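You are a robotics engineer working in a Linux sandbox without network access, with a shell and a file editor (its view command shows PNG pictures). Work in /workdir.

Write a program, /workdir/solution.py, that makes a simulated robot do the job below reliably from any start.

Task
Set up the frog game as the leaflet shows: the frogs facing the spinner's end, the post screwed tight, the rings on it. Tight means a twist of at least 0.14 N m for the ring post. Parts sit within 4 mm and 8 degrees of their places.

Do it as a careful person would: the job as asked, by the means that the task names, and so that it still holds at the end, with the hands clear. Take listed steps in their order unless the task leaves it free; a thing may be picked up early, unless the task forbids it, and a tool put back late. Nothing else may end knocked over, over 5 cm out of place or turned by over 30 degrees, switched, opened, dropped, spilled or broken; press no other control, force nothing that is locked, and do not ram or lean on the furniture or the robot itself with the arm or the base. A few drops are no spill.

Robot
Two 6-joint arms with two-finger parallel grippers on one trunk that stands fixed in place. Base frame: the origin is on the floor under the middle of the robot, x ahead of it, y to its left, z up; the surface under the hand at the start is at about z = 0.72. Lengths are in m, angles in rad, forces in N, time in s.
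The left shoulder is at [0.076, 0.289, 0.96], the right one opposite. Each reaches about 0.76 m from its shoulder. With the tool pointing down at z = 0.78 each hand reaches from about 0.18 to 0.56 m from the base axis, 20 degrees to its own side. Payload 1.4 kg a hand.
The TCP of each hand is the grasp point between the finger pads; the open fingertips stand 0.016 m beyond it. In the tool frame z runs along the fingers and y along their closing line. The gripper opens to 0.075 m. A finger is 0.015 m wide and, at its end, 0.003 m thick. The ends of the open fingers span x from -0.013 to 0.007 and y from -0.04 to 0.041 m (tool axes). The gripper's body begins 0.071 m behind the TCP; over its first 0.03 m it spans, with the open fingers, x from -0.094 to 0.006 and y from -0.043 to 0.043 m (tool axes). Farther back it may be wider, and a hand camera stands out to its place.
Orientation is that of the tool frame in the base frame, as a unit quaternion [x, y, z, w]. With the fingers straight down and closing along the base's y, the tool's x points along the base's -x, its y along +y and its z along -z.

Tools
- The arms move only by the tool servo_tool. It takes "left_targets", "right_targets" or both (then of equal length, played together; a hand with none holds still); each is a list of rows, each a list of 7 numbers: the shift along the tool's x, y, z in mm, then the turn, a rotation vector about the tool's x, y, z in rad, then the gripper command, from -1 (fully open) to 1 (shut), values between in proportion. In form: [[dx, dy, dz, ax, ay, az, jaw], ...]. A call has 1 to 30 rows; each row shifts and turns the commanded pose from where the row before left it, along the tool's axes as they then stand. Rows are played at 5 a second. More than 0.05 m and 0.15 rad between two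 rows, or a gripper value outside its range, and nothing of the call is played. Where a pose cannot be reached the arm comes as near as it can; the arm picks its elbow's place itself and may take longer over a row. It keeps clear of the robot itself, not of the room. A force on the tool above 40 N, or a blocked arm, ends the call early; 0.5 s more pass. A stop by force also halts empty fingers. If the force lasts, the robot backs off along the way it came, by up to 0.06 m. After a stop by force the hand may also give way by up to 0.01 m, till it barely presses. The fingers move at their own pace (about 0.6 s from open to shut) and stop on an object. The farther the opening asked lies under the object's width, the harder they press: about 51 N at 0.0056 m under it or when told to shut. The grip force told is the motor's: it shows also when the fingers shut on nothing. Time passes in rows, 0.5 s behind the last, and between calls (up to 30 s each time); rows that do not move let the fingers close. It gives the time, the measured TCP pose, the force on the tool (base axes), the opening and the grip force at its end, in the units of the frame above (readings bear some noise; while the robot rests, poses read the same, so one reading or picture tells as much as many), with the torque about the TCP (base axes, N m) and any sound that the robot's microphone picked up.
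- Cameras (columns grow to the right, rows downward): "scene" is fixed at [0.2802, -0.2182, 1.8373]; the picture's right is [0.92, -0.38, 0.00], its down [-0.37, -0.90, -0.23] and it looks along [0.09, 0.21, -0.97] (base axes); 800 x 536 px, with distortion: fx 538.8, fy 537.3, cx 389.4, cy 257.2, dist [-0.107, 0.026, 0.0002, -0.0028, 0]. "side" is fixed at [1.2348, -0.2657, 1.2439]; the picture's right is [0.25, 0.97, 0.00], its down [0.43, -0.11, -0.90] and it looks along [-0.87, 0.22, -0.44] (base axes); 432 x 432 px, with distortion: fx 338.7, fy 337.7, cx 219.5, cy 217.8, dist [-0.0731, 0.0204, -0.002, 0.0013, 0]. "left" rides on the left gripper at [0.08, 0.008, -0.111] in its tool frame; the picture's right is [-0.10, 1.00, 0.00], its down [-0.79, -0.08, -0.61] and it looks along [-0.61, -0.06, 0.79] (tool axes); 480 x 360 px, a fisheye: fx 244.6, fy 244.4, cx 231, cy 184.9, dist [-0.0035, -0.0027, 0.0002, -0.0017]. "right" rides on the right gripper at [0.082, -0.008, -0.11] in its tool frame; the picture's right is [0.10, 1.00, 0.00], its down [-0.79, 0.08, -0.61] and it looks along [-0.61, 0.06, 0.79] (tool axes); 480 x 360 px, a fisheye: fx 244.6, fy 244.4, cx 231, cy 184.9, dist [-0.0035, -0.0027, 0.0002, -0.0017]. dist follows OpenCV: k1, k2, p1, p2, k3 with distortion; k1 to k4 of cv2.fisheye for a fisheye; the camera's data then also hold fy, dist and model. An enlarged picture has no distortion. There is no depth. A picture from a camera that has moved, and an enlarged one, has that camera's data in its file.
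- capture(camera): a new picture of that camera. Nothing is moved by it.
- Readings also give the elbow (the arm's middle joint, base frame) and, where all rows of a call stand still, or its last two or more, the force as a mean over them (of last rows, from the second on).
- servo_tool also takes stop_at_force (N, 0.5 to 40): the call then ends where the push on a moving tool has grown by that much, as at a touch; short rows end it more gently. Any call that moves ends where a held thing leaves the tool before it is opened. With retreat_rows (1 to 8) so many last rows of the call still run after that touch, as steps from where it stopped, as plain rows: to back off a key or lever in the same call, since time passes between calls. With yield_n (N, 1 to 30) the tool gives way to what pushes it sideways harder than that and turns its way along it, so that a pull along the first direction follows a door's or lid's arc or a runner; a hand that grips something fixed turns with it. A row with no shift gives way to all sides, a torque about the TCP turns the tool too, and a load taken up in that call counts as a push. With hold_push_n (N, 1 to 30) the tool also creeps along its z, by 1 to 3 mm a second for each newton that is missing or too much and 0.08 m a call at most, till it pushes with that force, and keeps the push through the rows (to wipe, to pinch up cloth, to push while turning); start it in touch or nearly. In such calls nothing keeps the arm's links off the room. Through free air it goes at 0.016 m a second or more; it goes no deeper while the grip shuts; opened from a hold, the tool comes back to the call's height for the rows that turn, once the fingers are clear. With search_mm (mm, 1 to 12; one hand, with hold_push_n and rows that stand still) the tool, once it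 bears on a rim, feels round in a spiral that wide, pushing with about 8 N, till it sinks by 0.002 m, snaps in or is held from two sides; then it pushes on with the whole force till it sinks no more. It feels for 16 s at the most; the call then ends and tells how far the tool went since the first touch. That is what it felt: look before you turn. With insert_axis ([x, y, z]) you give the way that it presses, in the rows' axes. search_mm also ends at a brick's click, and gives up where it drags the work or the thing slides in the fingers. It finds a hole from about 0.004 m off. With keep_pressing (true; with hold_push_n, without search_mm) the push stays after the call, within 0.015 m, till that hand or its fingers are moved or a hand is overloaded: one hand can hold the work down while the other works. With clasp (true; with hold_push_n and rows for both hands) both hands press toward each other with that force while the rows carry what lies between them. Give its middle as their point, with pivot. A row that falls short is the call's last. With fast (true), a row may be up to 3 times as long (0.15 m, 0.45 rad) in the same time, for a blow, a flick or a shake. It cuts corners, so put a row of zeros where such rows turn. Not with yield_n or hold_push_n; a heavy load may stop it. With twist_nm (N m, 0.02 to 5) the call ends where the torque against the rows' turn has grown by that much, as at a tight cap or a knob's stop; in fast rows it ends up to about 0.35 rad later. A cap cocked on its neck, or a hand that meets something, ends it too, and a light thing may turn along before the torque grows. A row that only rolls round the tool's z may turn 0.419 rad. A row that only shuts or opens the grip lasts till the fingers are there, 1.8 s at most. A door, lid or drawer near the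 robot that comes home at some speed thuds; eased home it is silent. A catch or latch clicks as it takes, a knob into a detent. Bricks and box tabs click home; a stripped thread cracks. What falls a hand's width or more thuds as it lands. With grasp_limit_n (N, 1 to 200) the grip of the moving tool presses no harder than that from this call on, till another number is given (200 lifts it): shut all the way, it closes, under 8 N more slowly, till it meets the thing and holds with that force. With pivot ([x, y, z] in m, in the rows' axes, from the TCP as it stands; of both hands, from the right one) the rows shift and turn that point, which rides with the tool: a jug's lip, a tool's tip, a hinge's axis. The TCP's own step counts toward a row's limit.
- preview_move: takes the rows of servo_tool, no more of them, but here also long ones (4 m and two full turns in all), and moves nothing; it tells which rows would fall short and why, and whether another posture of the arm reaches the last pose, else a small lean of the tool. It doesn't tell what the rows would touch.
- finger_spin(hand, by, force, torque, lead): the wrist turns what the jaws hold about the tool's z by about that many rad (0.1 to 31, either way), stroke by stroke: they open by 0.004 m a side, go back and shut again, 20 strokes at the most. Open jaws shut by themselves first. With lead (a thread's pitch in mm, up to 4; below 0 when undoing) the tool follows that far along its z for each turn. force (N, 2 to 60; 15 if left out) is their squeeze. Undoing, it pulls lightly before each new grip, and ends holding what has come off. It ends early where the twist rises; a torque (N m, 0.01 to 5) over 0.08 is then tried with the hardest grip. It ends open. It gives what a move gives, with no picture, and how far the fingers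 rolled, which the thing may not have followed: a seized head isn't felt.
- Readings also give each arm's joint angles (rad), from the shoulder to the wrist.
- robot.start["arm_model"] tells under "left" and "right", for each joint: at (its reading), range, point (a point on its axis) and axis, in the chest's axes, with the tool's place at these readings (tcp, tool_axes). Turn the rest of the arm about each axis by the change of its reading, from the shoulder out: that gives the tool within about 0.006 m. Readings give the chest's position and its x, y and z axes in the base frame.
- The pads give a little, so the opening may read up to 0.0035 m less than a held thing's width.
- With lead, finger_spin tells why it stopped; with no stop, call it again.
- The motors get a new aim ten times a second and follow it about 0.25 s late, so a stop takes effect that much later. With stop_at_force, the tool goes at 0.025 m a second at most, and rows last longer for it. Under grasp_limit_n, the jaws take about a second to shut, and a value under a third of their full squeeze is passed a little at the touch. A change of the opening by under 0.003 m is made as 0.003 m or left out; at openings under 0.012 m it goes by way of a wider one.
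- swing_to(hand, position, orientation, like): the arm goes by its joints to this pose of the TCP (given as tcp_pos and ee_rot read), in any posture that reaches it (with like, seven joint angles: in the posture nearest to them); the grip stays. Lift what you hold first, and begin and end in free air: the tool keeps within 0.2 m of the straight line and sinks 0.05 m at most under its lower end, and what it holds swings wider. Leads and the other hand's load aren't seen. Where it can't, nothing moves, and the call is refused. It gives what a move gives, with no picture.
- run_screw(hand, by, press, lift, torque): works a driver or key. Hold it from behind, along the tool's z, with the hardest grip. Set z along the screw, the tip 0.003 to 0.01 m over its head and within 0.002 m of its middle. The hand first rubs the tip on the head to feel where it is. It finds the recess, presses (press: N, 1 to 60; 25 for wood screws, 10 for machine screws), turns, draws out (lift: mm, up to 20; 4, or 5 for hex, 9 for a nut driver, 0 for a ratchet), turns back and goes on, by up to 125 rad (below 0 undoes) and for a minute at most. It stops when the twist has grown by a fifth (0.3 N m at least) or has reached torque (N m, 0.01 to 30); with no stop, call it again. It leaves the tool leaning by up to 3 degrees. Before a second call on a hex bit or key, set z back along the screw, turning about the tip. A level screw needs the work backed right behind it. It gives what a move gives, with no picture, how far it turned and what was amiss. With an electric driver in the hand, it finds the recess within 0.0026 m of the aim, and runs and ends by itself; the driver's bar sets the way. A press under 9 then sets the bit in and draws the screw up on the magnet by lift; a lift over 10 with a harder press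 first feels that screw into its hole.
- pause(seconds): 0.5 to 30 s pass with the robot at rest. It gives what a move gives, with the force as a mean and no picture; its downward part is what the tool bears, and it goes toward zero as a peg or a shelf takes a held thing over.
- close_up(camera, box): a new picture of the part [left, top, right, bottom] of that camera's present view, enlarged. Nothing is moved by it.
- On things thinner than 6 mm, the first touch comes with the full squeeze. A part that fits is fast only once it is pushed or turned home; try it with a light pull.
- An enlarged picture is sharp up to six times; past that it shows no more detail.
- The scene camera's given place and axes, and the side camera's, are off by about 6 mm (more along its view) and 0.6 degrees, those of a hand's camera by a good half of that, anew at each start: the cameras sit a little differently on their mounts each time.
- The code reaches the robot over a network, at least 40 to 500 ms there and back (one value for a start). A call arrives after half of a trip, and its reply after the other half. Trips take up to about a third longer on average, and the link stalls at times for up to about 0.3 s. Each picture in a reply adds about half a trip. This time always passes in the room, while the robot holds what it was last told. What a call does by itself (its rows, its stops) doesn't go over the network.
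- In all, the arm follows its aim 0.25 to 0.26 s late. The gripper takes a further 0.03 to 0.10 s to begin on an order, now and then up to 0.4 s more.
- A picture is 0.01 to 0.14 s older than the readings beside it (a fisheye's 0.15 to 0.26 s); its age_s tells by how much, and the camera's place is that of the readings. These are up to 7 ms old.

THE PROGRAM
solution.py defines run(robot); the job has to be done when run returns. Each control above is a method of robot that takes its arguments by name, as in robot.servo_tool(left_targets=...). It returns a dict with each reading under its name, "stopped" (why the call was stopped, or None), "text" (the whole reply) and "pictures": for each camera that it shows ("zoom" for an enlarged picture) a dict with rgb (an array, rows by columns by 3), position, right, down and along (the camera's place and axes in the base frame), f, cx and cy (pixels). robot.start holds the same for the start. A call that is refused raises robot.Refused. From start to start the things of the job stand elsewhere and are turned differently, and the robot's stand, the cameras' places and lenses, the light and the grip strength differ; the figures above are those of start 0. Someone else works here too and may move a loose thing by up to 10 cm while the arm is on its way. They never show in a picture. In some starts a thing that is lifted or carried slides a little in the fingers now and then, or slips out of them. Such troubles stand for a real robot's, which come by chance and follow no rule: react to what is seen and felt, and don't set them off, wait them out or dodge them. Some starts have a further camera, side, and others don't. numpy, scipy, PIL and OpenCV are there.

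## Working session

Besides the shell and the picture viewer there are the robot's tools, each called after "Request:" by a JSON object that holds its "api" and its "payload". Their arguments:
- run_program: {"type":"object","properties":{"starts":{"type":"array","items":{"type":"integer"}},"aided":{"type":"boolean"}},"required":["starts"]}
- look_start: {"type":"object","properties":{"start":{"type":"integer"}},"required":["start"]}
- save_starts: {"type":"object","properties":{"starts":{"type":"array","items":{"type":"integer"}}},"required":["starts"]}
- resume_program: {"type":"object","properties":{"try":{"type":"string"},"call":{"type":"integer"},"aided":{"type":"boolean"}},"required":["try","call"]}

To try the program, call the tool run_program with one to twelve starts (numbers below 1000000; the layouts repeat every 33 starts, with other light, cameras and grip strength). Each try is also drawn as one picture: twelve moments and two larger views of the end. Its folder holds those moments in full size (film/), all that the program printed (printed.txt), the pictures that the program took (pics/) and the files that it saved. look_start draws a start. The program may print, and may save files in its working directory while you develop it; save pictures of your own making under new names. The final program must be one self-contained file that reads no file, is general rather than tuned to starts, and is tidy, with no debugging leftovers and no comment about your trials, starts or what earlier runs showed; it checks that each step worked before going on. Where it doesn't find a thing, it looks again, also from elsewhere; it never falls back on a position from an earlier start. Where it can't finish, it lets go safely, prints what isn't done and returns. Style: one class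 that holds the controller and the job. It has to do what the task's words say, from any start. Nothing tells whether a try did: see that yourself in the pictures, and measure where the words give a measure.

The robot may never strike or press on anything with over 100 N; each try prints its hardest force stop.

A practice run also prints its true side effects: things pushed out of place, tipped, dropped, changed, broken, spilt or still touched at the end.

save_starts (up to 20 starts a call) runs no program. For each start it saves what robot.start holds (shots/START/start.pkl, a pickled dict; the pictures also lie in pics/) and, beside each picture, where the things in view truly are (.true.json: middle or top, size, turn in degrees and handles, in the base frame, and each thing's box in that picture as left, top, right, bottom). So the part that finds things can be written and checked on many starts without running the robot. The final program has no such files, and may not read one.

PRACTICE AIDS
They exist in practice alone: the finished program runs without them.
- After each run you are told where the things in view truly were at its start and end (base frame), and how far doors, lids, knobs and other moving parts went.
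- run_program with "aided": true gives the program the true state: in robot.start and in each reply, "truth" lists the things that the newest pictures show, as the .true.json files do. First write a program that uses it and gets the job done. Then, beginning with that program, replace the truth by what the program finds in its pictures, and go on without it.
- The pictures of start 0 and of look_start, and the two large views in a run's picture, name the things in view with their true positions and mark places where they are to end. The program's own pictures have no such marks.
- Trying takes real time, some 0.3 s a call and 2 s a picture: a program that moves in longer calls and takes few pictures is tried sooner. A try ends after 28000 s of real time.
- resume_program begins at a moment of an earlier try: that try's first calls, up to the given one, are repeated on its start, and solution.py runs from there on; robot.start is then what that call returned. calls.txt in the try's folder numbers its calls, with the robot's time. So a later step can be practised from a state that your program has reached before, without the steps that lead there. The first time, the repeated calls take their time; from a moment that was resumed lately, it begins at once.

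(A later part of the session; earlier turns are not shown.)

```bash
cd /workdir && cat src/f_control.py src/h_handle.py src/i_job.py
```

```text
class FrogGame:
    """The controller and the job."""

    def __init__(self, robot):
        self.robot = robot
        self.kinds = make_kinds()
        self.lenses = robot.start['pictures']
        self.scene = camera_told(self.lenses['scene'])
        self.arms = [self.make_arm(hand) for hand in HANDS]
        self.things = []
        self.plate = relief(trunk_shape(), np.eye(4))
        self.read(robot.start)
        for arm in self.arms:
            self.resync(arm)

    # ------------------------------------------------------------ the arms

    def make_arm(self, hand):
        told = pose_read(self.robot.start, hand)
        return Record(hand=hand, offsets=np.zeros(6), base=np.eye(4), bias=np.zeros(6), opening=OPEN, held=None,
                      slack=np.zeros(6), load=np.zeros(6),
                      mount=inverse(told) @ camera_told(self.lenses[hand]), mount_support=0.0,
                      body=hand_points(hand), parked=False)

    def read(self, reply):
        self.reply = reply
        for arm in self.arms:
            if arm.hand + '_tcp_pos' in reply:
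                arm.q = ((joints_read(reply, arm.hand) + arm_joints(arm.hand, pose_read(reply, arm.hand))[0]) / 2
                         - BACKLASH * np.clip((arm.slack + arm.load) / PLAY, -1, 1))
                arm.width = reply[arm.hand + '_gripper_width']
        return reply

    def resync(self, arm):
        """Takes the arm's command to stand where the arm is."""
        arm.aim, arm.slack, arm.load, arm.push = arm.q, np.zeros(6), np.zeros(6), np.zeros(6)
        arm.command = arm_chain(arm.hand, arm.q + arm.bias)[0]

    def tool(self, arm, q=None):
        """The true pose of the tool, as far as the arm is calibrated."""
        return arm.base @ arm_chain(arm.hand, (arm.q if q is None else q) + arm.offsets)[0]

    def joints(self, arm, T):
        return arm_joints(arm.hand, inverse(arm.base) @ T, arm.offsets)

    def rows(self, arm, aims, loads, openings):
        """Rows that take the joints through aims, leading by their friction and by the loads they are to bear."""
        rows = []
        for q, load, opening in zip(aims, loads, openings):
            arm.slack = np.clip(arm.slack + 10 * (q + load - arm.aim - arm.load), -PLAY, PLAY)
            command = arm_chain(arm.hand, q + arm.bias + arm.slack + load)[0]
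            start, count = arm.command, max(1, int(np.ceil(row_length(arm.command, command) / 1.1)))
            for k in range(count):
                step = gap(arm.command, blend(start, command, (k + 1) / count))
                arm.command = nudge(arm.command, step)
                rows.append([float(v) for v in (*step[:3] / MM, *step[3:], np.clip(1 - 2 * opening / OPEN, -1, 1))])
            arm.aim, arm.load, arm.opening = q, load, opening
        return rows

    def play(self, arm, aims, loads=None, openings=None):
        loads = np.zeros((len(aims), 6)) if loads is None else loads
        openings = np.broadcast_to(arm.opening if openings is None else openings, len(aims))
        self.send(arm, self.rows(arm, aims, loads, openings))

    def send(self, arm, rows):
        arm.parked = False
        for first in range(0, len(rows), 30):
            reply = self.read(self.robot.servo_tool(**{arm.hand + '_targets': rows[first:first + 30]}))
            if reply['stopped'] or 'out of reach' in reply['text']:
                self.resync(arm)
                raise RuntimeError(f"the {arm.hand} arm was stopped: {reply['stopped'] or 'out of reach'}")

    def learn(self, arm):
        """After a move through free air: puts what the joints missed down to their load."""
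        miss = arm.aim - arm.q
        change = np.clip(miss - 0.7 * np.clip(miss, -0.005, 0.005), -0.06, 0.06)
        arm.bias = arm.bias + change
        arm.slack = np.clip(arm.slack + miss - change, -PLAY, PLAY)
        arm.aim = arm.q

    def follow(self, arm, path, speed=1.0, opening=None, free=True):
        """Moves along a path of joint angles from the present aim on; speed is in longest rows, for all or each."""
        path = np.array([arm.aim, *path])
        tools = [arm_chain(arm.hand, q)[0] for q in path]
        way = np.cumsum(np.r_[0, np.array([row_length(a, b) + 1e-9 for a, b in zip(tools, tools[1:])]) / speed])
        ends = paced(way[-1])
        self.play(arm, np.array([np.interp(ends, way, column) for column in path.T]).T, openings=opening)
        if free:
            self.learn(arm)

    def line(self, arm, *goals):
        """The joint path along straight lines through tool poses."""
        tools, start = [], self.tool(arm, arm.aim)
        for goal in goals:
            count = int(3 * row_length(start, goal)) + 1
            tools += [pose(start[:3, 3] + (goal - start)[:3, 3] * share, blend(start, goal, share)[:3, :3])
                      for share in np.arange(1, count + 1) / count]
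            start = goal
        path, room = self.joints(arm, np.array(tools))
        if room.min() < -0.04:
            raise RuntimeError(f'the {arm.hand} arm cannot reach along its way')
        return path

    def glide(self, arm, *goals, **how):
        self.follow(arm, self.line(arm, *goals), **how)

    def settle(self, arm, goal, within):
        """Brings the tool to a pose in free air, to within so many metres."""
        for _ in range(4):
            miss = gap(self.tool(arm), goal)
            if np.linalg.norm(miss[:3]) + 0.04 * np.linalg.norm(miss[3:]) < within:
                return
            self.glide(arm, goal, speed=0.5)

    def jaws(self, arm, opening):
        arm.opening = opening
        self.send(arm, [[0.0] * 6 + [float(1 - 2 * opening / OPEN)]])

    def press(self, arm, *stages):
        """Takes the held part through stages: a pose, the wrench that it is to exert there, and a count of rows."""
        aims, loads = [], []
        start, back = self.tool(arm, arm.aim) @ arm.grip, inverse(arm.grip)
        for goal, push, count in stages:
            push = np.kron(np.eye(2), goal[:3, :3]) @ push
            for share in np.arange(1, count + 1) / count:
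                T = blend(start, goal, share)
                aims.append(self.joints(arm, T @ back)[0])
                slopes = arm_slopes(arm.hand, aims[-1] + arm.offsets, apply(inverse(arm.base), T[:3, 3]))
                loads.append(slopes.T @ (arm.push + share * (push - arm.push)) / STIFFNESS)
            start, arm.push = goal, push
        self.play(arm, aims, loads)

    def give(self, arm, tool, point):
        """How far a point that rides on the tool yields for each newton (base axes)."""
        slopes = arm_slopes(arm.hand, self.joints(arm, tool)[0] + arm.offsets, apply(inverse(arm.base), point))[:3]
        return slopes / STIFFNESS @ slopes.T

    def relax(self, arm, opening=None):
        """Takes all push off the arm where it stands, and then sets its jaws."""
        arm.aim, arm.slack, arm.load, arm.push = arm.q, np.zeros(6), np.zeros(6), np.zeros(6)
        self.play(arm, [arm.q] * 2, openings=[arm.opening, arm.opening if opening is None else opening])

    def maps(self, without=()):
        """Height maps of all that stands on the table, and of the robot's own shoulder plate."""
        reliefs = [self.plate]
        for thing in self.things:
            if not any(thing is other for other in (*without, *[arm.held for arm in self.arms])):
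                if thing.relief is None or np.abs(gap(thing.relief[0], thing.T)).max() > 0.001:
                    thing.relief = thing.T, relief(thing.kind.model, thing.T)
                reliefs.append(thing.relief[1])
        return height_maps(reliefs)

    def clearance(self, arm, tools, maps, openings=None, load=None):
        """The least room under the hand at each tool pose, for each berth; load are more points that ride along."""
        openings = np.broadcast_to(arm.opening if openings is None else openings, len(tools))
        points, margin = arm.body.points + arm.body.opening * openings[:, None, None], arm.body.margin
        if load is not None:
            points = np.concatenate([points, np.broadcast_to(load, (len(tools), *load.shape))], 1)
            margin = np.r_[margin, np.zeros(len(load))]
        return (headroom(maps, points @ tools[:, :3, :3].transpose(0, 2, 1) + tools[:, None, :3, 3]) - margin).min(-1)

    def travel(self, arm, goal, opening=None):
        """Takes the tool to a far pose: up out of the things, over them by the joints, and down."""
        maps = self.maps()
        load = apply(arm.grip, arm.held.kind.skin) if arm.held else None
        widest = max(arm.opening, opening or 0)

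        def room_along(path):
            return self.clearance(arm, np.array([self.tool(arm, q) for q in path]), maps, widest, load)[2]

        def ascent(T):
            path, room = self.joints(arm, np.array([shift(z=z) @ T for z in np.arange(0, 0.2, 0.008)]))
            done = (room_along(path) > 0.015) | (np.r_[room[1:], -1] < min(room[0], 0.03))
            return path[:np.argmax(done) + 1]

        def raised(q, angle):
            return np.clip(q + angle * np.array([0, -1, 0, 1, 0, 0]), np.minimum(JOINT_LOW, q), np.maximum(JOINT_HIGH, q))

        up, down = ascent(self.tool(arm, arm.aim)), ascent(goal)[::-1]
        count = int(np.abs(down[0] - up[-1]).max() / 0.04) + 2
        best = None
        for a, b in sorted(itertools.product((0, 0.06, 0.14, 0.28, 0.5), repeat=2), key=sum):
            over = np.linspace(raised(up[-1], a), raised(down[0], b), count)
            room = room_along(over)
            wanted = np.minimum(0.012 + 0.012 * np.minimum(np.arange(count), np.arange(count)[::-1]), 0.03)
            if best is None or (room - wanted).min() > best[0]:
                best = (room - wanted).min(), over
            if best[0] >= 0:
                break
        over = best[1]
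        path = np.concatenate([up, np.linspace(up[-1], over[0], 4), over, np.linspace(over[-1], down[0], 4), down])
        self.follow(arm, path, np.interp(room_along(path), (0.005, 0.03), (0.4, 1.0)), opening)

    def park(self, arm):
        if not arm.parked:
            side = SIDE[arm.hand]
            self.travel(arm, pose((0.15, 0.53 * side, 1.02), turn(Z * side * 1.2) @ turn(-Y * 0.3) @ DOWN))
            arm.parked = True

    def take_over(self, arm):
        """Makes way for an arm."""
        for other in self.arms:
            if other is not arm:
                self.park(other)

    # ------------------------------------------------------------ planning

    def rate(self, arm, tools, openings, lift, maps):
        """What it costs to work at each tool pose, coming from lift above it; infinite where the arm cannot."""
        room = np.minimum(self.joints(arm, tools)[1], self.joints(arm, shift(z=lift) @ tools)[1])
        costs = np.full(len(tools), np.inf)
        good = np.flatnonzero(room > 0.04)
        if len(good):
            free = self.clearance(arm, tools[good], maps, openings[good]) > 0
            costs[good] = np.where(free[0], 2.0 * ~free[1] + 0.5 * ~free[2] + 0.2 / room[good]
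                                   + 2 * (1 + tools[good, 2, 2]), np.inf)
        return costs

    def rate_places(self, arm, kind, places, lift, maps, grips=None, letting_go=False):
        """The cost of each grip (columns) at each place of a part (rows)."""
        grips = np.arange(len(kind.grips)) if grips is None else grips
        openings = kind.widths[grips] + LET_GO if letting_go else kind.openings[grips]
        tools = (np.asarray(places)[:, None] @ kind.grips[grips]).reshape(-1, 4, 4)
        return self.rate(arm, tools, np.tile(openings, len(places)), lift, maps).reshape(len(places), -1)

    def plan(self, thing, step):
        """The cheapest way to begin taking a thing to its place: straight there, or to a rest for a new grip."""
        kind, maps = thing.kind, self.maps([thing])
        goals = step.base.T @ step.place @ step.turns
        picks = [self.rate_places(arm, kind, [thing.T], HOVER, maps)[0] + kind.costs for arm in self.arms]
        puts = np.full((2, len(goals), len(kind.grips)), np.inf)
        for arm, put in zip(self.arms, puts):
            put[:, step.grips] = np.max([self.rate_places(arm, kind, goals @ S, step.lift, maps, step.grips, True)
                                         for S in step.sweep], axis=0)
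        best = Record(cost=np.inf)
        for arm, pick, put in zip(self.arms, picks, puts):
            turn_index, grip = np.unravel_index(np.argmin(pick + put), put.shape)
            cost = pick[grip] + put[turn_index, grip] + 0.3 * arm.parked
            if cost < best.cost:
                best = Record(cost=cost, thing=thing, arm=arm, grip=grip, turn=step.turns[turn_index], rest=None)
        if best.cost > 7 and kind.name not in (*BOARDS, 'deck'):
            best = min(best, self.plan_rest(thing, picks, [put.min(0) for put in puts], maps), key=lambda p: p.cost)
        return best

    def plan_rest(self, thing, picks, puts, maps):
        """The best place on the table to set a thing down, so that it can be taken again by a grip that suits."""
        kind = thing.kind
        spots = self.free_spots(thing)
        rests = np.array([pose(spot) @ S @ rest for spot in spots for S in turns(Z, 12) for rest in kind.rests])
        onward = np.full(len(rests), np.inf)
        for arm, put in zip(self.arms, puts):
            grips = np.argsort(put)[:min(np.isfinite(put).sum(), 24)]
            if len(grips) and len(rests):
                onward = np.minimum(onward, (self.rate_places(arm, kind, rests, HOVER, maps, grips) + put[grips]).min(1))
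        chosen = np.argsort(onward)[:min(np.isfinite(onward).sum(), 150)]
        best = Record(cost=np.inf)
        for arm, pick in zip(self.arms, picks):
            grips = np.flatnonzero(np.isfinite(pick))
            if len(grips) and len(chosen):
                costs = (self.rate_places(arm, kind, rests[chosen], HOVER, maps, grips, letting_go=True)
                         + pick[grips] + onward[chosen, None] + 2)
                k, g = np.unravel_index(np.argmin(costs), costs.shape)
                if costs[k, g] < best.cost:
                    best = Record(cost=costs[k, g], thing=thing, arm=arm, grip=grips[g], rest=rests[chosen[k]])
        return best

    def free_spots(self, thing):
        """Up to 14 roomy spots, well apart, on the part of the table where the kit was laid out."""
        taken = (self.maps([thing])[0] > TABLE + MM) | ~self.mat
        room = cv2.distanceTransform((~taken).astype(np.uint8), cv2.DIST_L2, 5) * CELL
        places = (np.indices(MAP_SIZE).transpose(1, 2, 0) + 0.5) * CELL + MAP_LOW
        worth = np.where(room > thing.kind.radius + 0.004, np.minimum(room, 0.07) + 0.1 - 0.1 * places[..., 0], 0)
        spots = []
        while len(spots) < 14 and worth.max() > 0:
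            spot = places[np.unravel_index(np.argmax(worth), worth.shape)]
            worth[np.linalg.norm(places - spot, axis=2) < 0.05] = 0
            spots.append((*spot, TABLE))
        return spots

    def mark_mat(self):
        """Notes the area among the things as they were found: that much is surely table."""
        corners = np.concatenate([apply(thing.T, thing.kind.model.corners)[:, :2] for thing in self.things])
        self.mat = np.zeros(MAP_SIZE, np.uint8)
        cv2.fillConvexPoly(self.mat, cv2.convexHull(((corners - MAP_LOW) / CELL).astype(np.int32)[:, ::-1].copy()), 1)
        self.mat = self.mat > 0

    # ------------------------------------------------------------ taking and setting down

    def reach_over(self, arm, T, lift):
        """A tool pose raised by lift, or by as much of it as the arm can."""
        tools = np.array([shift(z=z) @ T for z in np.linspace(lift, 0, 9)])
        return tools[np.argmax(self.joints(arm, tools)[1] > 0.03)]

    def take(self, plan):
        """Looks at a thing from over its grip and takes it; False if it lies otherwise than was planned for."""
        arm, thing = plan.arm, plan.thing
        kind = thing.kind
        grip, width, opening = kind.grips[plan.grip], kind.widths[plan.grip], kind.openings[plan.grip]
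        lift = np.clip(apply(thing.T, kind.model.corners)[:, 2].max() + 0.012 - apply(thing.T @ grip, PAD * MM)[2],
                       0.03, 0.065)
        hover = self.reach_over(arm, thing.T @ grip, lift)
        wide = max(opening, 60 * MM)
        self.take_over(arm)
        self.travel(arm, hover, wide if self.clearance(arm, hover[None], self.maps(), wide)[1] > 0 else opening)
        view = self.shoot(arm, around(apply(thing.T, kind.model.corners), 0.02))
        fit = self.locate(arm, view, thing, 0.014)
        if not fit.good:
            raise RuntimeError(f'the {kind.name} is not where it was')
        moved = gap(thing.T @ grip, fit.T @ grip)
        self.update(thing, fit.T, grip[:3, 3])
        goal = fit.T @ grip
        if np.linalg.norm(moved[:3]) > 0.015 or np.linalg.norm(moved[3:]) > 0.15 or not np.isfinite(
                self.rate(arm, goal[None], np.array([opening]), 0.02, self.maps([thing]))[0]):
            return False
        self.glide(arm, pose(Z * (hover - goal)[2, 3]) @ goal, speed=0.5, opening=opening)
        self.glide(arm, goal, speed=0.4)
        self.settle(arm, goal, 1.3 * MM)
        self.note('at grip', miss=gap(goal, self.tool(arm)) / ([MM] * 3 + [DEG] * 3))
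        self.jaws(arm, 0.0)
        self.note('shut', width=arm.width / MM, miss=gap(goal, self.tool(arm)) / ([MM] * 3 + [DEG] * 3))
        if not -4 * MM < arm.width - width < 2 * MM:
            self.jaws(arm, opening)
            self.glide(arm, hover, speed=0.5)
            raise RuntimeError(f'the grip missed the {kind.name}')
        arm.grip = arm.taken = inverse(nudge(grip, gap(goal, self.tool(arm)) * (1, 0, 1, 0, 1, 0)))
        arm.held, arm.idle_bias, arm.held_width = thing, arm.bias, width
        thing.placed, thing.height = False, None
        arm.aim = arm.q
        self.glide(arm, self.reach_over(arm, self.tool(arm), 0.04), speed=0.35)
        return True

    def see_held(self, arm, view):
        """Corrects the pose of the held thing in the hand: a little, or much if it has clearly slid along the pads."""
        kind, tool = arm.held.kind, self.tool(arm)
        slopes = np.eye(6)
        slopes[:3, 3:] = np.cross(np.eye(3), apply(inverse(arm.taken), PAD * MM)).T
        slopes = np.kron(np.eye(2), arm.taken[:3, :3]) @ slopes
        screens = [(fingers_shape(round(arm.width / MM * 2) / 2), tool)]
        T = tool @ arm.taken
        fit, slid = [refine(view, kind.model, T, T, slopes.T @ trust @ slopes, screens, blurs) for trust, blurs in (
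            (spread((1.2, 0.4, 1.5), (0.4, 0.5, 0.4)), (4, 2.5, 1.5, 0.8)),
            (spread((4, 0.4, 4), (0.5, 4, 0.5)), (12, 8, 5, 3, 2, 1.3, 0.8)))]
        if slid.support > max(fit.support + 0.035, 0.45):
            fit, arm.taken = slid, inverse(tool) @ slid.T
        self.note('held ' + kind.name, view, kind.model, fit, screens, off=gap(T, fit.T) / ([MM] * 3 + [DEG] * 3), slid=fit is slid)
        if fit.support > 0.45:
            arm.grip = inverse(tool) @ fit.T
        arm.held.T = tool @ arm.grip

    def let_go(self, arm, T):
        """Opens the hand round a thing that now rests at T, and rises clear of it."""
        thing, arm.held, arm.bias = arm.held, None, arm.idle_bias
        thing.T = T
        self.relax(arm, min(arm.held_width + LET_GO, OPEN))
        lift = apply(T, thing.kind.model.corners)[:, 2].max() + 0.015 - apply(self.tool(arm), PAD * MM)[2]
        arm.aim = arm.q
        self.glide(arm, self.reach_over(arm, self.tool(arm), np.clip(lift, 0.03, 0.07)), speed=0.4)

    def set_down(self, arm, T):
        """Stands the held thing on the table at T."""
        kind = arm.held.kind
        self.travel(arm, shift(z=0.02) @ T @ inverse(arm.grip))
        self.see_held(arm, self.shoot(arm, around(apply(self.tool(arm) @ arm.grip, kind.model.corners), 0.015)))
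        self.glide(arm, shift(z=0.006) @ T @ inverse(arm.grip), speed=0.3)
        self.press(arm, (T, np.zeros(6), 2), (T, wrench(-1.5 * T[2, :3], kind.middle), 2))
        self.let_go(arm, resting(kind, self.tool(arm) @ arm.grip))

    # ------------------------------------------------------------ putting parts in

    def aim_at(self, arm, step, turn_, over):
        """Looks at the held part and at its place, and brings it to over(place); gives the place as this arm sees it."""
        kind = arm.held.kind
        goal = step.base.T @ step.place @ turn_
        for _ in range(3):
            held = apply(self.tool(arm) @ arm.grip, kind.model.corners)
            view = self.shoot(arm, np.r_[held, around(apply(goal, kind.model.corners), max(0.03, 0.1 - kind.radius))])
            self.see_held(arm, view)
            fit = self.locate(arm, view, step.base, 0.015)
            if not fit.good:
                raise RuntimeError(f'the place of the {kind.name} is not seen')
            self.update(step.base, fit.T, step.place[:3, 3])
            goal = fit.T @ step.place @ turn_
            tool = over(goal) @ inverse(arm.grip)
            way = np.linalg.norm((tool - self.tool(arm))[:2, 3])
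            self.glide(arm, tool, speed=0.4)
            if way < 5 * MM:
                break
        self.settle(arm, tool, 1.5 * MM)
        return goal

    def jiggle(self, arm, T, down, radius, circles, twist=0.0):
        """Bears lightly on the held part at T and stirs it in widening circles, so that it finds its seat."""
        count = 8 * circles
        stages = [(T, wrench(-down * Z), 2)]
        for k in range(1, count + 1):
            size, angle = min(1.3 * k / count, 1, 0.5 * (count - k)), k * np.pi / 4
            stir = np.r_[np.multiply(radius, (np.cos(angle), np.sin(angle))), 0, 0, 0, twist * np.sin(1.5 * angle)]
            stages.append((nudge(T, size * stir), wrench(-down * Z), 1))
        self.press(arm, *stages)

    def insert(self, arm, step, turn_, attempt):
        """Puts the held part into its socket: it lands on one corner, slides till that is caught, and comes upright."""
        kind = arm.held.kind
        depth, half, lean, skew = ENTRIES[kind.name]
        depth, half = depth * MM, np.array(half) * MM

        def entering(place, sides, height, short=0.0, shares=(1, 1, 1)):
            corner, angles = np.r_[sides * half, 0], np.r_[sides * lean, sides.prod() * skew] * shares * DEG
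            tilt = spin(Z * angles[2]) @ spin(Y * angles[0]) @ spin(-X * angles[1])
            return place @ pose(corner + np.r_[-short * sides * SHORT, height]) @ tilt @ pose(-corner)

        goal = step.base.T @ step.place @ turn_
        ways = np.array(list(itertools.product((1, -1), repeat=2)))
        tools = np.array([entering(goal, sides, depth, 1) @ inverse(arm.grip) for sides in ways])
        costs = self.rate(arm, tools, np.full(4, arm.width), 0.01, self.maps())
        for k, sides in enumerate(ways):
            give = self.give(arm, tools[k], apply(goal, np.r_[sides * half, 0])) @ goal[:3, :2] @ (sides * (1, 0.5))
            costs[k] += 3 * unit(give)[2]
        sides = ways[np.argsort(costs)[attempt % max(1, np.isfinite(costs).sum())]]
        self.travel(arm, entering(goal, sides, depth + 0.012, 1) @ inverse(arm.grip))
        goal = self.aim_at(arm, step, turn_, lambda place: entering(place, sides, depth + 0.003, 1))
        low, high, edge = np.r_[sides * half, 0], np.r_[sides * half * (-1, 1), 0], np.r_[sides * half * (0, 1), 0]
        along, across, rim = sides[0] * X, sides[1] * Y, depth - 4.5 * MM

        def height(point):
            return apply(inverse(goal) @ self.tool(arm) @ arm.grip, point)[2]

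        def tell(tag):
            T = inverse(goal) @ self.tool(arm) @ arm.grip
            self.note(f'{tag:8}', low=(apply(T, low) - low) / MM * np.r_[sides, 1], high=(apply(T, high) - high) / MM * np.r_[sides, 1],
                      rot=turn_of(T) / DEG, sides=sides)
        tell('over')
        self.press(arm, (entering(goal, sides, rim, 1), np.zeros(6), 4))
        tell('landed')
        self.press(arm, (entering(goal, sides, rim, -0.3), wrench(0.8 * along + 0.4 * across - 1.6 * Z, low), 4),
                   (entering(goal, sides, rim, -0.5), wrench(3 * along + 0.8 * across - 1.8 * Z, low), 4))
        tell('corner')
        self.press(arm, (entering(goal, sides, rim, -0.5, (0, 1, 1)), wrench(2.5 * along + 0.6 * across, low) + wrench(-2.8 * Z, edge), 5))
        tell('level')
        self.press(arm, (entering(goal, sides, rim, 0, (0, 1, 0)), wrench(0.5 * along + 2 * across - 2.5 * Z, edge), 5))
        tell('edge')
        self.press(arm, (entering(goal, sides, rim, 0, 0), wrench(0.3 * along + across - 2.5 * Z, edge), 6))
        tell('upright')
        if max(height(low), height(high)) < depth - 3.5 * MM:
            self.press(arm, (goal, wrench(-2.5 * Z), int(depth / 0.006) + 1))
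            tell('home')
            if max(height(low), height(high)) < 0.4 * depth:
                return True
        self.relax(arm)
        self.glide(arm, shift(z=depth + 0.01) @ goal @ inverse(arm.grip), speed=0.3)
        return False
    # ------------------------------------------------------------ the job

    def make_step(self, name, base, place):
        """A step of the leaflet. The hand needs room at each pose of its sweep, and lift over that."""
        kind = self.kinds[name]
        depth = ENTRIES[name][0] * MM if name in ENTRIES else 0.015
        step = Record(kind=kind, base={'tray': self.tray, 'deck': self.deck}[base], place=place, turns=kind.symmetry,
                      lift=depth + 0.012, grips=np.arange(len(kind.grips)), sweep=[np.eye(4)])
        if name == 'post':
            step.grips = np.flatnonzero((kind.grips[:, 2, 2] < -0.999) & (kind.grips[:, 2, 3] > 0.05))
            step.turns, step.sweep = np.array(turns(Z, 24)[:4]), [spin(-Z * angle) for angle in np.linspace(-0.2, STROKE, 6)]
        return step

    def fetch(self, step):
        """Gets a part for a step into a hand, with a grip that serves at its place."""
        for _ in range(6):
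            loose = [thing for thing in self.things if thing.kind is step.kind and not thing.placed]
            plan = min((self.plan(thing, step) for thing in loose), key=lambda plan: plan.cost)
            if not np.isfinite(plan.cost):
                raise RuntimeError(f'no way was found to take the {step.kind.name} to its place')
            self.note('plan ' + step.kind.name, hand=plan.arm.hand, cost=plan.cost, rest=plan.rest is not None,
                      tilt=np.degrees(np.arccos(-(plan.thing.T @ step.kind.grips[plan.grip])[2, 2])))
            if self.take(plan):
                if plan.rest is None:
                    return plan
                self.set_down(plan.arm, plan.rest)
        raise RuntimeError(f'the {step.kind.name} could not be taken')

    def do_step(self, step):
        plan = self.fetch(step)
        arm, thing = plan.arm, plan.thing
        for attempt in range(4):
            if self.insert(arm, step, plan.turn, attempt):
                break
        else:
            raise RuntimeError(f'the {step.kind.name} did not go in')
        self.let_go(arm, step.base.T @ step.place @ plan.turn)
        thing.placed = True

    def prepare(self):
        for arm in self.arms:
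            self.park(arm)
        self.survey()
        focus = self.tray.T[:2, 3] - (0.05, 0.27)
        missing = self.search_scene(['ring'] * 4 + ['small frog'] * 2 + ['large frog', 'post', 'spinner'], focus)
        for arm in self.arms:
            self.calibrate(arm)
        self.search_by_hand(missing, focus)
        self.mark_mat()
```

Request:
{"api": "resume_program", "payload": {"try": "025_start0", "call": 284}}

```text
start 0: the program crashed; ended at 531 s after 0 calls; force stops 0; side effects: none; picture: runs/026_start0/film.png
truly, at the start (base frame, m): green game deck middle [0.474, 0.294, 0.76], turned -96.0 degrees; blue lane divider middle [0.555, -0.171, 0.748], turned -13.0 degrees; red side board middle [0.538, -0.245, 0.763], turned -13.0 degrees; blue lane divider middle [0.546, -0.208, 0.748], turned -13.0 degrees; red side board middle [0.529, -0.282, 0.763], turned -13.0 degrees; yellow back board middle [0.521, -0.319, 0.783], turned -13.0 degrees; game leg middle [0.284, 0.327, 0.77], turned -82.0 degrees; game leg middle [0.291, 0.275, 0.77], turned -82.0 degrees; game leg middle [0.298, 0.224, 0.77], turned -82.0 degrees; game leg middle [0.305, 0.172, 0.77], turned -82.0 degrees; large brass frog middle [0.628, -0.41, 0.749], turned 162.0 degrees; small brass frog middle [0.416, -0.392, 0.742], turned 47.0 degrees; small brass frog middle [0.408, -0.178, 0.742], turned -52.0 degrees; paddle spinner middle [0.341, -0.357, 0.73], turned -96.0 degrees; brass throwing ring middle [0.332, -0.254, 0.724], turned -20.0 degrees; brass throwing ring middle [0.554, -0.459, 0.724], turned -103.0 degrees
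truly, at the end (base frame, m): green game deck middle [0.474, 0.294, 0.76], turned -96.0 degrees; blue lane divider middle [0.454, -0.032, 0.752], turned 0.0 degrees; red side board middle [0.538, -0.245, 0.763], turned -13.0 degrees; blue lane divider middle [0.454, 0.032, 0.752], turned 0.0 degrees; red side board middle [0.529, -0.282, 0.763], turned -13.0 degrees; yellow back board middle [0.521, -0.319, 0.783], turned -13.0 degrees; game leg middle [0.372, 0.103, 0.775], turned -180.0 degrees; game leg middle [0.372, -0.103, 0.775], turned -89.0 degrees; game leg middle [0.538, -0.104, 0.775], turned 180.0 degrees; game leg middle [0.538, 0.103, 0.775], turned 1.0 degrees; large brass frog middle [0.628, -0.41, 0.749], turned 162.0 degrees; small brass frog middle [0.416, -0.392, 0.742], turned 47.0 degrees; small brass frog middle [0.408, -0.178, 0.742], turned -52.0 degrees; paddle spinner middle [0.341, -0.357, 0.73], turned -96.0 degrees; brass throwing ring middle [0.332, -0.254, 0.724], turned -20.0 degrees; brass throwing ring middle [0.554, -0.459, 0.724], turned -103.0 degrees
Traceback (most recent call last):
  File "solution.py", line 1775, in run
    g,tag=begin(robot)
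          ~~~~~^^^^^^^
  File "solution.py", line 1760, in begin
    assert abs(float(f[:-4].split('_')[-1])-clock)<1.0,(f,clock)
           ^^^^^^^^^^^^^^^^^^^^^^^^^^^^^^^^^^^^^^^^^^^
AssertionError: ('/workdir/runs/025_start0/ck_0284_6_531.80.pkl', 530.6)
```

```bash
cd /workdir && cat src/a_geom.py src/b_parts.py
```

```text
"""Sets up the frog game with two soft arms, guided by edge models of the parts fitted to camera pictures."""
import functools
import itertools
from types import SimpleNamespace as Record

import cv2
import numpy as np
from scipy.spatial import ConvexHull
from scipy.spatial.transform import Rotation

MM = 0.001
DEG = np.pi / 180
X, Y, Z = np.eye(3)
TABLE = 0.72


# ---------------------------------------------------------------- poses

def turn(vector):
    """Rotation matrix of a rotation vector."""
    return cv2.Rodrigues(np.asarray(vector, float))[0]


def turn_of(matrix):
    return Rotation.from_matrix(matrix[:3, :3]).as_rotvec()


def pose(place=(0, 0, 0), axes=None):
    T = np.eye(4)
    T[:3, 3] = place
    if axes is not None:
        T[:3, :3] = axes
    return T


def shift(x=0.0, y=0.0, z=0.0):
    return pose((x, y, z))


def spin(vector):
    return pose(axes=turn(vector))


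def inverse(T):
    return pose(-T[:3, :3].T @ T[:3, 3], T[:3, :3].T)


def apply(T, points):
    return np.asarray(points) @ T[:3, :3].T + T[:3, 3]


def nudge(T, step):
    """T shifted by step[:3] and turned by step[3:], both along its own axes."""
    return T @ pose(step[:3], turn(step[3:]))


def gap(A, B):
    """The step that nudges A into B."""
    D = inverse(A) @ B
    return np.r_[D[:3, 3], turn_of(D)]


def blend(A, B, share):
    return nudge(A, gap(A, B) * share)


def unit(v):
    return v / np.sqrt(np.einsum('...i,...i', v, v) + 1e-24)[..., None]


def cross(a, b):
    return a[..., [1, 2, 0]] * b[..., [2, 0, 1]] - a[..., [2, 0, 1]] * b[..., [1, 2, 0]]


def wrap(angle, period=2 * np.pi):
    return (angle + period / 2) % period - period / 2


def heading(T):
    return np.arctan2(T[1, 0], T[0, 0])


def upright(T):
    return pose(T[:3, 3], turn(Z * heading(T)))


def wrench(force, point=(0, 0, 0)):
    return np.r_[force, np.cross(point, force)]


def around(points, margin):
    """The points, and more at a margin round each."""
    return (np.reshape(points, (-1, 1, 3)) + margin * np.r_[np.eye(3), -np.eye(3)]).reshape(-1, 3)


# ---------------------------------------------------------------- shapes (built in mm, kept in m)

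def edge_rows(points, along, side_a, side_b, radius, stuff):
    """Edge samples: place, tangent, the normals of the two faces that meet there, rounding and material."""
    rows = np.zeros((len(points), 14))
    rows[:, 0:3], rows[:, 3:6], rows[:, 6:9], rows[:, 9:12] = points, along, side_a, side_b
    rows[:, 12], rows[:, 13] = radius, STUFFS.index(stuff)
    return rows


def spaced(a, b, pitch):
    length = np.linalg.norm(b - a)
    count = max(1, int(round((length - 1.0) / pitch)))
    end = min(0.8 / length, 0.3)
    return a + (end + (1 - 2 * end) * (np.arange(count) + 0.5) / count)[:, None] * (b - a)


def block(corners, stuff, bevel=0.6, pitch=2.0, edges=True):
    """A convex solid with its sharp edges."""
    corners = np.asarray(corners, float)
    hull = ConvexHull(corners)
    planes = hull.equations[np.unique(hull.equations.round(4), axis=0, return_index=True)[1]]
    rows = []
    on = np.abs(corners @ planes[:, :3].T + planes[:, 3]) < 1e-3
    for i, j in itertools.combinations(range(len(planes)) if edges else (), 2):
        ends = corners[on[:, i] & on[:, j]]
        a, b = planes[i, :3], planes[j, :3]
        if len(ends) < 2 or a @ b > 0.9:
            continue
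        along = unit(np.cross(a, b))
        ends = ends[np.argsort(ends @ along)]
        rows.append(edge_rows(spaced(ends[0], ends[-1], pitch) - bevel * (a + b) / (1 + a @ b),
                              along, a, b, bevel, stuff))
    return Record(planes=planes, corners=corners[hull.vertices], rows=rows, stuff=stuff)


def box(x, y, z, stuff, **how):
    return block(list(itertools.product(x, y, z)), stuff, **how)


def circle(middle, radius, count, axis=Z, phase=0.0):
    a = phase + np.arange(count) * 2 * np.pi / count
    first = X if abs(axis[0]) < 0.5 else Y
    out = np.outer(np.cos(a), first) + np.outer(np.sin(a), np.cross(axis, first))
    return np.asarray(middle, float) + radius * out, out


def rim(middle, radius, stuff, axis=Z, slope=0.0, bevel=0.0, pitch=2.0):
    """A round edge between a flat face with normal axis and a wall; a negative radius makes it a hole's."""
    points, out = circle(middle, abs(radius) - np.sign(radius) * bevel,
                         max(10, int(2 * np.pi * abs(radius) / pitch)), axis)
    wall = unit(np.sign(radius) * out + slope * axis)
    rows = [edge_rows(points - bevel * axis, np.cross(axis, out), axis, wall, bevel, stuff)]
    return Record(planes=None, corners=None, rows=rows, stuff=stuff)


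def rod(a, b, radius, stuff, pitch=1.5):
    """A cylinder, of which the two flanks are seen."""
    a, b = np.asarray(a, float), np.asarray(b, float)
    axis = unit(b - a)
    solid = block(np.r_[circle(a, radius, 12, axis)[0], circle(b, radius, 12, axis)[0]], stuff, edges=False)
    solid.rows = [edge_rows(spaced(a, b, pitch), side * axis, 0, 0, radius, stuff) for side in (1, -1)]
    return solid


def shape(pieces, eggs=()):
    """Joins pieces to one model and drops the edges that lie buried or between level faces."""
    solids = [p for p in pieces if p.planes is not None]
    kept = []
    for piece in pieces:
        if not piece.rows:
            continue
        rows = np.concatenate(piece.rows)
        a, b, radius = rows[:, 6:9], rows[:, 9:12], rows[:, 12:13]
        sharp = rows[:, 0:3] + radius * (a + b) / (1 + np.sum(a * b, 1, keepdims=True))
        probes = [sharp + 0.2 * d for d in (a + b, a - b, b - a)]
        keep = np.ones(len(rows), bool)
        for other in solids:
            if other is piece or piece.planes is None:
                continue
            out, on_a, on_b = [(p @ other.planes[:, :3].T + other.planes[:, 3]).max(1) < 0 for p in probes]
            foot = out & (on_a != on_b) & (other.stuff != piece.stuff)
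            keep &= foot | ~(out | on_a | on_b)
            wall = np.where(on_a[:, None], b, a)
            rows[foot, 0:3], rows[foot, 12] = sharp[foot], 0
            rows[foot, 6:9], rows[foot, 9:12] = wall[foot], 0
        kept.append(rows[keep])
    rows = np.concatenate(kept) if kept else np.zeros((0, 14))
    rows[:, [0, 1, 2, 12]] *= MM
    planes = np.concatenate([s.planes for s in solids]) * [1, 1, 1, MM]
    eggs = [(np.asarray(middle) * MM, turn(X * lean * DEG) * np.asarray(radii) * MM, STUFFS.index(stuff))
            for middle, radii, lean, stuff in eggs]
    hulls = [s.corners * MM for s in solids] + [m + np.r_[A.T, -A.T] for m, A, _ in eggs]
    corners = np.concatenate(hulls)
    return Record(rows=rows, planes=planes, eggs=eggs, hulls=hulls, corners=corners, creases=True,
                  starts=np.cumsum([0] + [len(s.planes) for s in solids[:-1]]),
                  low=corners.min(0), high=corners.max(0))


def passes(model, points, eye, margin):
    """Which lines of sight from the eye to the points pass within margin of the model's bounds."""
    rays = eye - points + 1e-9
    a, b = (model.low - margin - points) / rays, (model.high + margin - points) / rays
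    return np.maximum(np.minimum(a, b).max(-1), 0) < np.minimum(np.maximum(a, b).min(-1), 1)


def hidden(model, points, eye, margin):
    """Which points the model, grown by margin, hides from the eye (all in the model's frame)."""
    result = passes(model, points, eye, 3 * MM)
    if not result.any():
        return result
    points = points[result]
    rays = eye - points
    height = points @ model.planes[:, :3].T + (model.planes[:, 3] - margin)
    rate = rays @ model.planes[:, :3].T + 1e-12
    cut = -height / rate
    enter = np.maximum.reduceat(np.where(rate < 0, cut, 0), model.starts, axis=1)
    leave = np.minimum.reduceat(np.where(rate > 0, cut, 1), model.starts, axis=1)
    hit = (np.maximum(enter, 0) < np.minimum(leave, 1)).any(1)
    if model.eggs:
        squash = np.linalg.inv([axes.T for _, axes, _ in model.eggs])
        p, d = (points - np.array([middle for middle, _, _ in model.eggs])[:, None]) @ squash, rays @ squash
        pp, pd, dd = [np.einsum('ijk,ijk->ij', *pair) for pair in ((p, p), (p, d), (d, d))]
        t = np.clip(-pd / dd, 0, 1)
        hit |= (pp + t * (2 * pd + t * dd) < 0.94).any(0)
    result[result] = hit
    return result


def outline(model, eye):
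    """The edges of a model that the eye sees: points, tangents, the way out of the solid, kind and material.

    Kind 0 is a crease between two faces in view, kind 1 an edge with something else behind or under it.
    """
    rows = model.rows
    middle, along, a, b, radius = rows[:, 0:3], rows[:, 3:6], rows[:, 6:9], rows[:, 9:12], rows[:, 12:13]
    view = unit(eye - middle)
    see_a, see_b = np.sum(view * a, 1), np.sum(view * b, 1)
    flank, foot = ~a.any(1), a.any(1) & ~b.any(1)
    out = unit(cross(along, view))
    crease = (see_a > 0.04) & (see_b > 0.04)
    lead = np.where(crease[:, None], (b - a) * np.where(a[:, 2:] >= b[:, 2:], 1, -1), a + b)
    lead[foot] = a[foot]
    out *= np.where(np.sum(out * lead, 1) < 0, -1, 1)[:, None]
    shade = unit(a * (1 - a[:, 2:]) + b * (1 - b[:, 2:]))
    points = middle + radius * np.where(crease[:, None], shade, out)
    keep = (flank | (see_a > 0.04) | (see_b > 0.04)) & (np.abs(np.sum(view * along, 1)) < 0.97)
    keep &= ~crease | model.creases
    parts = [(points[keep], along[keep], out[keep], ~crease[keep], rows[keep, 13].astype(int))]
    for centre, axes, stuff in model.eggs:
        e = np.linalg.solve(axes, eye - centre)
        far = np.linalg.norm(e)
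        first = unit(cross(e, X + 0.3 * Y))
        t = np.linspace(0, 2 * np.pi, int(np.linalg.norm(axes) / MM * 2.2), endpoint=False)[:, None]
        ring = np.cos(t) * first + np.sin(t) * cross(e / far, first)
        ball = e / far ** 2 + ring * np.sqrt(1 - 1 / far ** 2)
        parts.append((centre + ball @ axes.T, unit(cross(e, ring) @ axes.T), unit(ball @ np.linalg.inv(axes)),
                      np.ones(len(t), bool), np.full(len(t), stuff)))
    points, along, out, kind, stuff = [np.concatenate(column) for column in zip(*parts)]
    keep = ~hidden(model, points + unit(eye - points) * 0.5 * MM, eye, -0.3 * MM)
    return Record(points=points[keep], along=along[keep], out=out[keep], kind=kind[keep], stuff=stuff[keep])


STUFFS = ['wood', 'pale', 'green', 'blue', 'red', 'yellow', 'brass', 'mouth', 'steel', 'black', 'paper']

# ---------------------------------------------------------------- the kit; x to the right, y to the back, z up

def frame(middle, inner, wall, z, stuff, **how):
    """Four walls round a rectangular opening."""
    (x, y), (a, b) = middle, np.array(inner) / 2
    return ([box((x + s * a, x + s * (a + wall)), (y - b - wall, y + b + wall), z, stuff, **how) for s in (1, -1)]
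            + [box((x - a, x + a), (y + s * b, y + s * (b + wall)), z, stuff, **how) for s in (1, -1)])


CORNERS = [(-103, 83), (103, 83), (103, -83), (-103, -83)]
STUD = np.array([85, -128, 8])


def tray_shape():
    pieces = [box((-120, 120), (-100, 100), (0, 8), 'wood', pitch=4),
              box((50, 120), (-150, -100), (0, 8), 'wood', pitch=3),
              rod(STUD, STUD + 10 * Z, 2.9, 'steel', pitch=1), rim(STUD + 10.9 * Z, 2.1, 'steel', slope=1, pitch=1.3)]
    for corner in CORNERS:
        pieces += frame(corner, (18.8, 18.8), 7.6, (8, 36), 'wood', pitch=3)
    for s in (1, -1):
        pieces += [box((s * 120, s * 112), (-66, 66), (8, 36), 'wood', pitch=4),
                   box((-86, 86), (s * 100, s * 92), (8, 36), 'wood', pitch=4)]
        pieces += [box((x, x + 5), (s * 92, s * 84), (8, 36), 'wood', pitch=2.5) for x in (-40.4, -28.6, 23.6, 35.4)]
    return shape(pieces)


def deck_shape():
    """The deck, with its top at z = 0."""
    pieces = [box((-120, 120), (-100, 100), (-8, 0), 'green', bevel=0, pitch=4), rim((0, -48, 0), -14.9, 'green')]
    pieces += [rim((x, y, 0), -4.25, 'green') for x, y in CORNERS]
    pieces += frame((0, 36), (45.2, 51.2), 3, (0, 6), 'wood', pitch=4)
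    pieces += frame((0, 85), (170.8, 6.8), 4, (0, 20), 'wood', pitch=5)
    for s in (1, -1):
        pieces += [rim((s * 60, y, 0), -15.9, 'green', pitch=3) for y in (-18, -66)]
        pieces += frame((s * 60, 40), (31.2, 35.2), 3, (0, 6), 'wood', pitch=4)
        pieces += frame((s * 103, 0), (6.8, 130.8), 4, (0, 12), 'wood', pitch=5)
        xs = (s * 16.5, s * 22.5)
        pieces.append(box(xs, (-56.7, -39.3), (0, 15.4), 'brass', bevel=0.3, pitch=3))
        prong = ((3.8, 15.4), (8.7, 15.4), (8.7, 28), (6.1, 28), (3.8, 24))
        pieces += [block([(x, -48 + t * y, z) for x in xs for y, z in prong], 'brass', bevel=0.3, pitch=3)
                   for t in (1, -1)]
    return shape(pieces)



DIVIDER = [(-91, 0), (91, 0), (91, 44), (-91, 44)]
SIDE_BOARD = [(-65, 0), (65, 0), (65, 75), (40, 75), (-65, 36)]
BACK_BOARD = [(s * x, z) for s in (1, -1) for x, z in ((85, 0), (85, 82), (72, 96.8), (52, 106.7), (27, 113), (0, 115))]
RACKED = [('divider', 76), ('divider', 38), ('side board', 0), ('side board', -38), ('back board', -76)]
BOARDS = {'divider': (DIVIDER, 'blue'), 'side board': (SIDE_BOARD, 'red'), 'back board': (BACK_BOARD, 'yellow')}
LEG_SLOTS = (-78, -26, 26, 78)


def board_pieces(name, y=0, z=0):
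    profile, stuff = BOARDS[name]
    return [block(sorted({(a, y + side, z + b) for a, b in profile for side in (-3, 3)}), stuff, pitch=2.5)]


def rack_pieces():
    return [box((-55, 55), (-90, 90), (0, 6), 'pale', pitch=4)] + [
        box((s * 43, s * 55), (y + t * 3.4, y + t * 9.2), (6, 28), 'pale', pitch=4)
        for _, y in RACKED for s in (1, -1) for t in (1, -1)]


def leg_pieces(x=0, z=0):
    foot = np.array([x, 0, z])
    tip = np.r_[circle(foot + 87 * Z, 3.9, 12)[0], circle(foot + 90 * Z, 1.2, 12)[0]]
    return [box((x - 9, x + 9), (-9, 9), (z, z + 75), 'wood', bevel=1.1, pitch=1.5), block(tip, 'brass', edges=False),
            rod(foot + 75 * Z, foot + 87 * Z, 3.9, 'brass', pitch=1), rim(foot + 87 * Z, 3.9, 'brass', pitch=1)]


def leg_rack_pieces():
    return [box((-98, 98), (-20, 20), (0, 5), 'pale', pitch=3)] + [
        wall for x in LEG_SLOTS for wall in frame((x, 0), (21, 21), 5, (5, 20), 'pale', pitch=3)]


def frog_shape(width, depth):
    """A frog that faces -y."""
    eggs = [((0, 1.3, 10.2), (10.8, 14.1, 9), -31, 'brass'), ((0, -4.2, 25.5), (10.8, 9.4, 4), -47, 'brass'),
            ((0, -7.9, 17.4), (10.4, 9.1, 4.2), 6, 'brass'), ((0, -8.6, 21.2), (8.7, 5.2, 3.9), -10, 'mouth')]
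    for s in (1, -1):
        eggs += [((s * 6.5, -2.2, 29.6), (3, 3, 3), 0, 'brass'), ((s * 11, 6.8, 5.4), (3.6, 8.3, 6.1), 18, 'brass'),
                 ((s * 9.3, -9.1, 6), (2.3, 2.3, 7.1), 0, 'brass')]
    scale = width / 30
    return shape([box((-width / 2, width / 2), (-depth / 2, depth / 2), (0, 12), 'brass', pitch=1.3)],
                 [(np.array(middle) * scale + 12 * Z, np.array(radii) * scale, lean, stuff)
                  for middle, radii, lean, stuff in eggs])


def spinner_shape():
    """The spinner about its middle, with the axle along x."""
    paddle = np.array(list(itertools.product((-15, 15), (-13.9, 13.9), (-1, 1))))
    return shape([rod(-27 * X, 27 * X, 3, 'steel', pitch=1)]
                 + [rim(s * 27 * X, 3, 'steel', axis=s * X, bevel=0.5) for s in (1, -1)]
                 + [block(paddle @ turn(X * s * 45 * DEG), 'steel', bevel=0.4, pitch=1.5) for s in (1, -1)])


def ring_shape():
    outer, inner = circle((0, 0, 0), 14.5, 12)[0], circle((0, 0, 1.2), 7.2, 12)[0]
    pieces = [block([*outer[[k - 1, k]], *inner[[k - 1, k]], *(outer[[k - 1, k]] + 9 * Z),
                     *(inner[[k - 1, k]] + 6.6 * Z)], 'brass', edges=False) for k in range(12)]
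    for s in (1, -1):
        pieces += [rim(Z * (4.5 + s * 4.5), 14.5, 'brass', axis=s * Z, pitch=1.5),
                   rim(Z * (4.5 + s * 4.5), -8.15, 'brass', axis=s * Z, slope=1, pitch=2.5),
                   rim(Z * (4.5 + s * 3.3), -7, 'brass', axis=s * Z, pitch=1.5)]
    return shape(pieces)


def post_shape():
    foot = circle((0, 0, 0), 13.7, 6)[0]
    tip = np.r_[circle(60 * Z, 5.7, 12)[0], circle(63 * Z, 3, 12)[0]]
    return shape([block(np.r_[foot, foot + 13.4 * Z], 'steel', bevel=0, pitch=1.2), block(tip, 'steel', edges=False),
                  rod(13.4 * Z, 60 * Z, 5.7, 'steel'), rim(60 * Z, 5.7, 'steel', pitch=1.5),
                  rim(63 * Z, 3, 'steel', slope=1)])


# ---------------------------------------------------------------- the hand; lengths in mm along the tool's axes

FINGER = [(16, 6.0, -5.0, 0.0, 2.3), (8, 6.5, -14.3, 0.1, 3.6), (-2, 7.2, -22.5, 0.35, 5.0),
          (-12, 7.9, -29.2, 0.6, 6.1), (-22, 8.6, -36.6, 0.85, 9.5), (-34, 9.4, -45.4, 1.15, 14.0),
          (-46, 10.2, -53.1, 1.45, 18.5), (-62, 11.2, -63.0, 1.85, 24.0)]
SIGHT = np.array([-0.3, 0.0, 0.954])  # a line of sight of the hand's camera that passes the fingers
PAD = np.array([0.0, 0.0, 10.0])
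TIP_CORNERS = np.array([[6.0, 0.0, 16.0], [-6.0, 0.0, 16.0]])


def finger_pieces(side, gap_mm):
    """One finger as the hand's camera sees it; a row of FINGER is z, near x, far x, inner y and outer y."""
    cuts = [[(x, side * (gap_mm / 2 + y), z) for x in (near, far) for y in (inner, outer)]
            for z, near, far, inner, outer in FINGER]
    return [block(a + b, 'black', bevel=0, pitch=1.2) for a, b in zip(cuts, cuts[1:])]


@functools.lru_cache(None)
def fingers_shape(gap_mm):
    model = shape(finger_pieces(1, gap_mm) + finger_pieces(-1, gap_mm)
                  + [box((-94, 10), (-70, 70), (-110, -63), 'black', edges=False)])
    rows, model.creases = model.rows, False
    model.rows = rows[((np.abs(rows[:, 5]) > 0.2) & (rows[:, 2] > -30 * MM)) | (rows[:, 2] > 14 * MM)]
    return model


def hand_points(hand):
    """Points round the hand (m), the way each goes as the jaws open, and the room that each wants under it."""
    rows = []
    for z in (16, 11, 5, -1, -8, -15, -22, -29, -36, -43, -50):
        share = (16 - z) / 66
        xs = np.linspace(6 + 4 * share, -6 - 88 * share, 2 + int(share * 5))
        rows += [(x, s * y, z, s, 3 * share) for s in (1, -1) for y in (0, 3 + 20 * share)
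                 for x in (xs if y else xs[[0, -1]])]
    rows += [(x, y, -52, 0, 6) for x in np.linspace(12, -98, 7) for y in (-18, -6, 6, 18)]
    rows += [(x, s * y, z, 0, 6) for x in np.linspace(12, -98, 7) for s in (1, -1) for y, z in ((34, -56), (48, -62))]
    rows += [(x, y, z, 0, 6) for x in (12, -98) for y in (-46, -30, -15, 0, 15, 30, 46) for z in (-75, -100)]
    rows += [(88 + x, 8 * SIDE[hand] + y, -117 + z, 0, 6) for y in (-14, -5, 5, 14)
             for x, z in ((19, 0), (10, 10), (0, 19), (-10, 10), (-19, 0), (10, -10), (0, -19))]
    rows += [(x, 8 * SIDE[hand] + y, -110, 0, 6) for x in range(0, 70, 11) for y in (-5, 5)]
    rows += [(*p, 0, 6) for z, radius in ((-135, 42), (-175, 60)) for p in circle((-44, 0, z), radius, 14)[0]]
    rows = np.array(rows, float)
    return Record(points=rows[:, :3] * MM, opening=np.outer(rows[:, 3] / 2, Y), margin=rows[:, 4] * MM)
```

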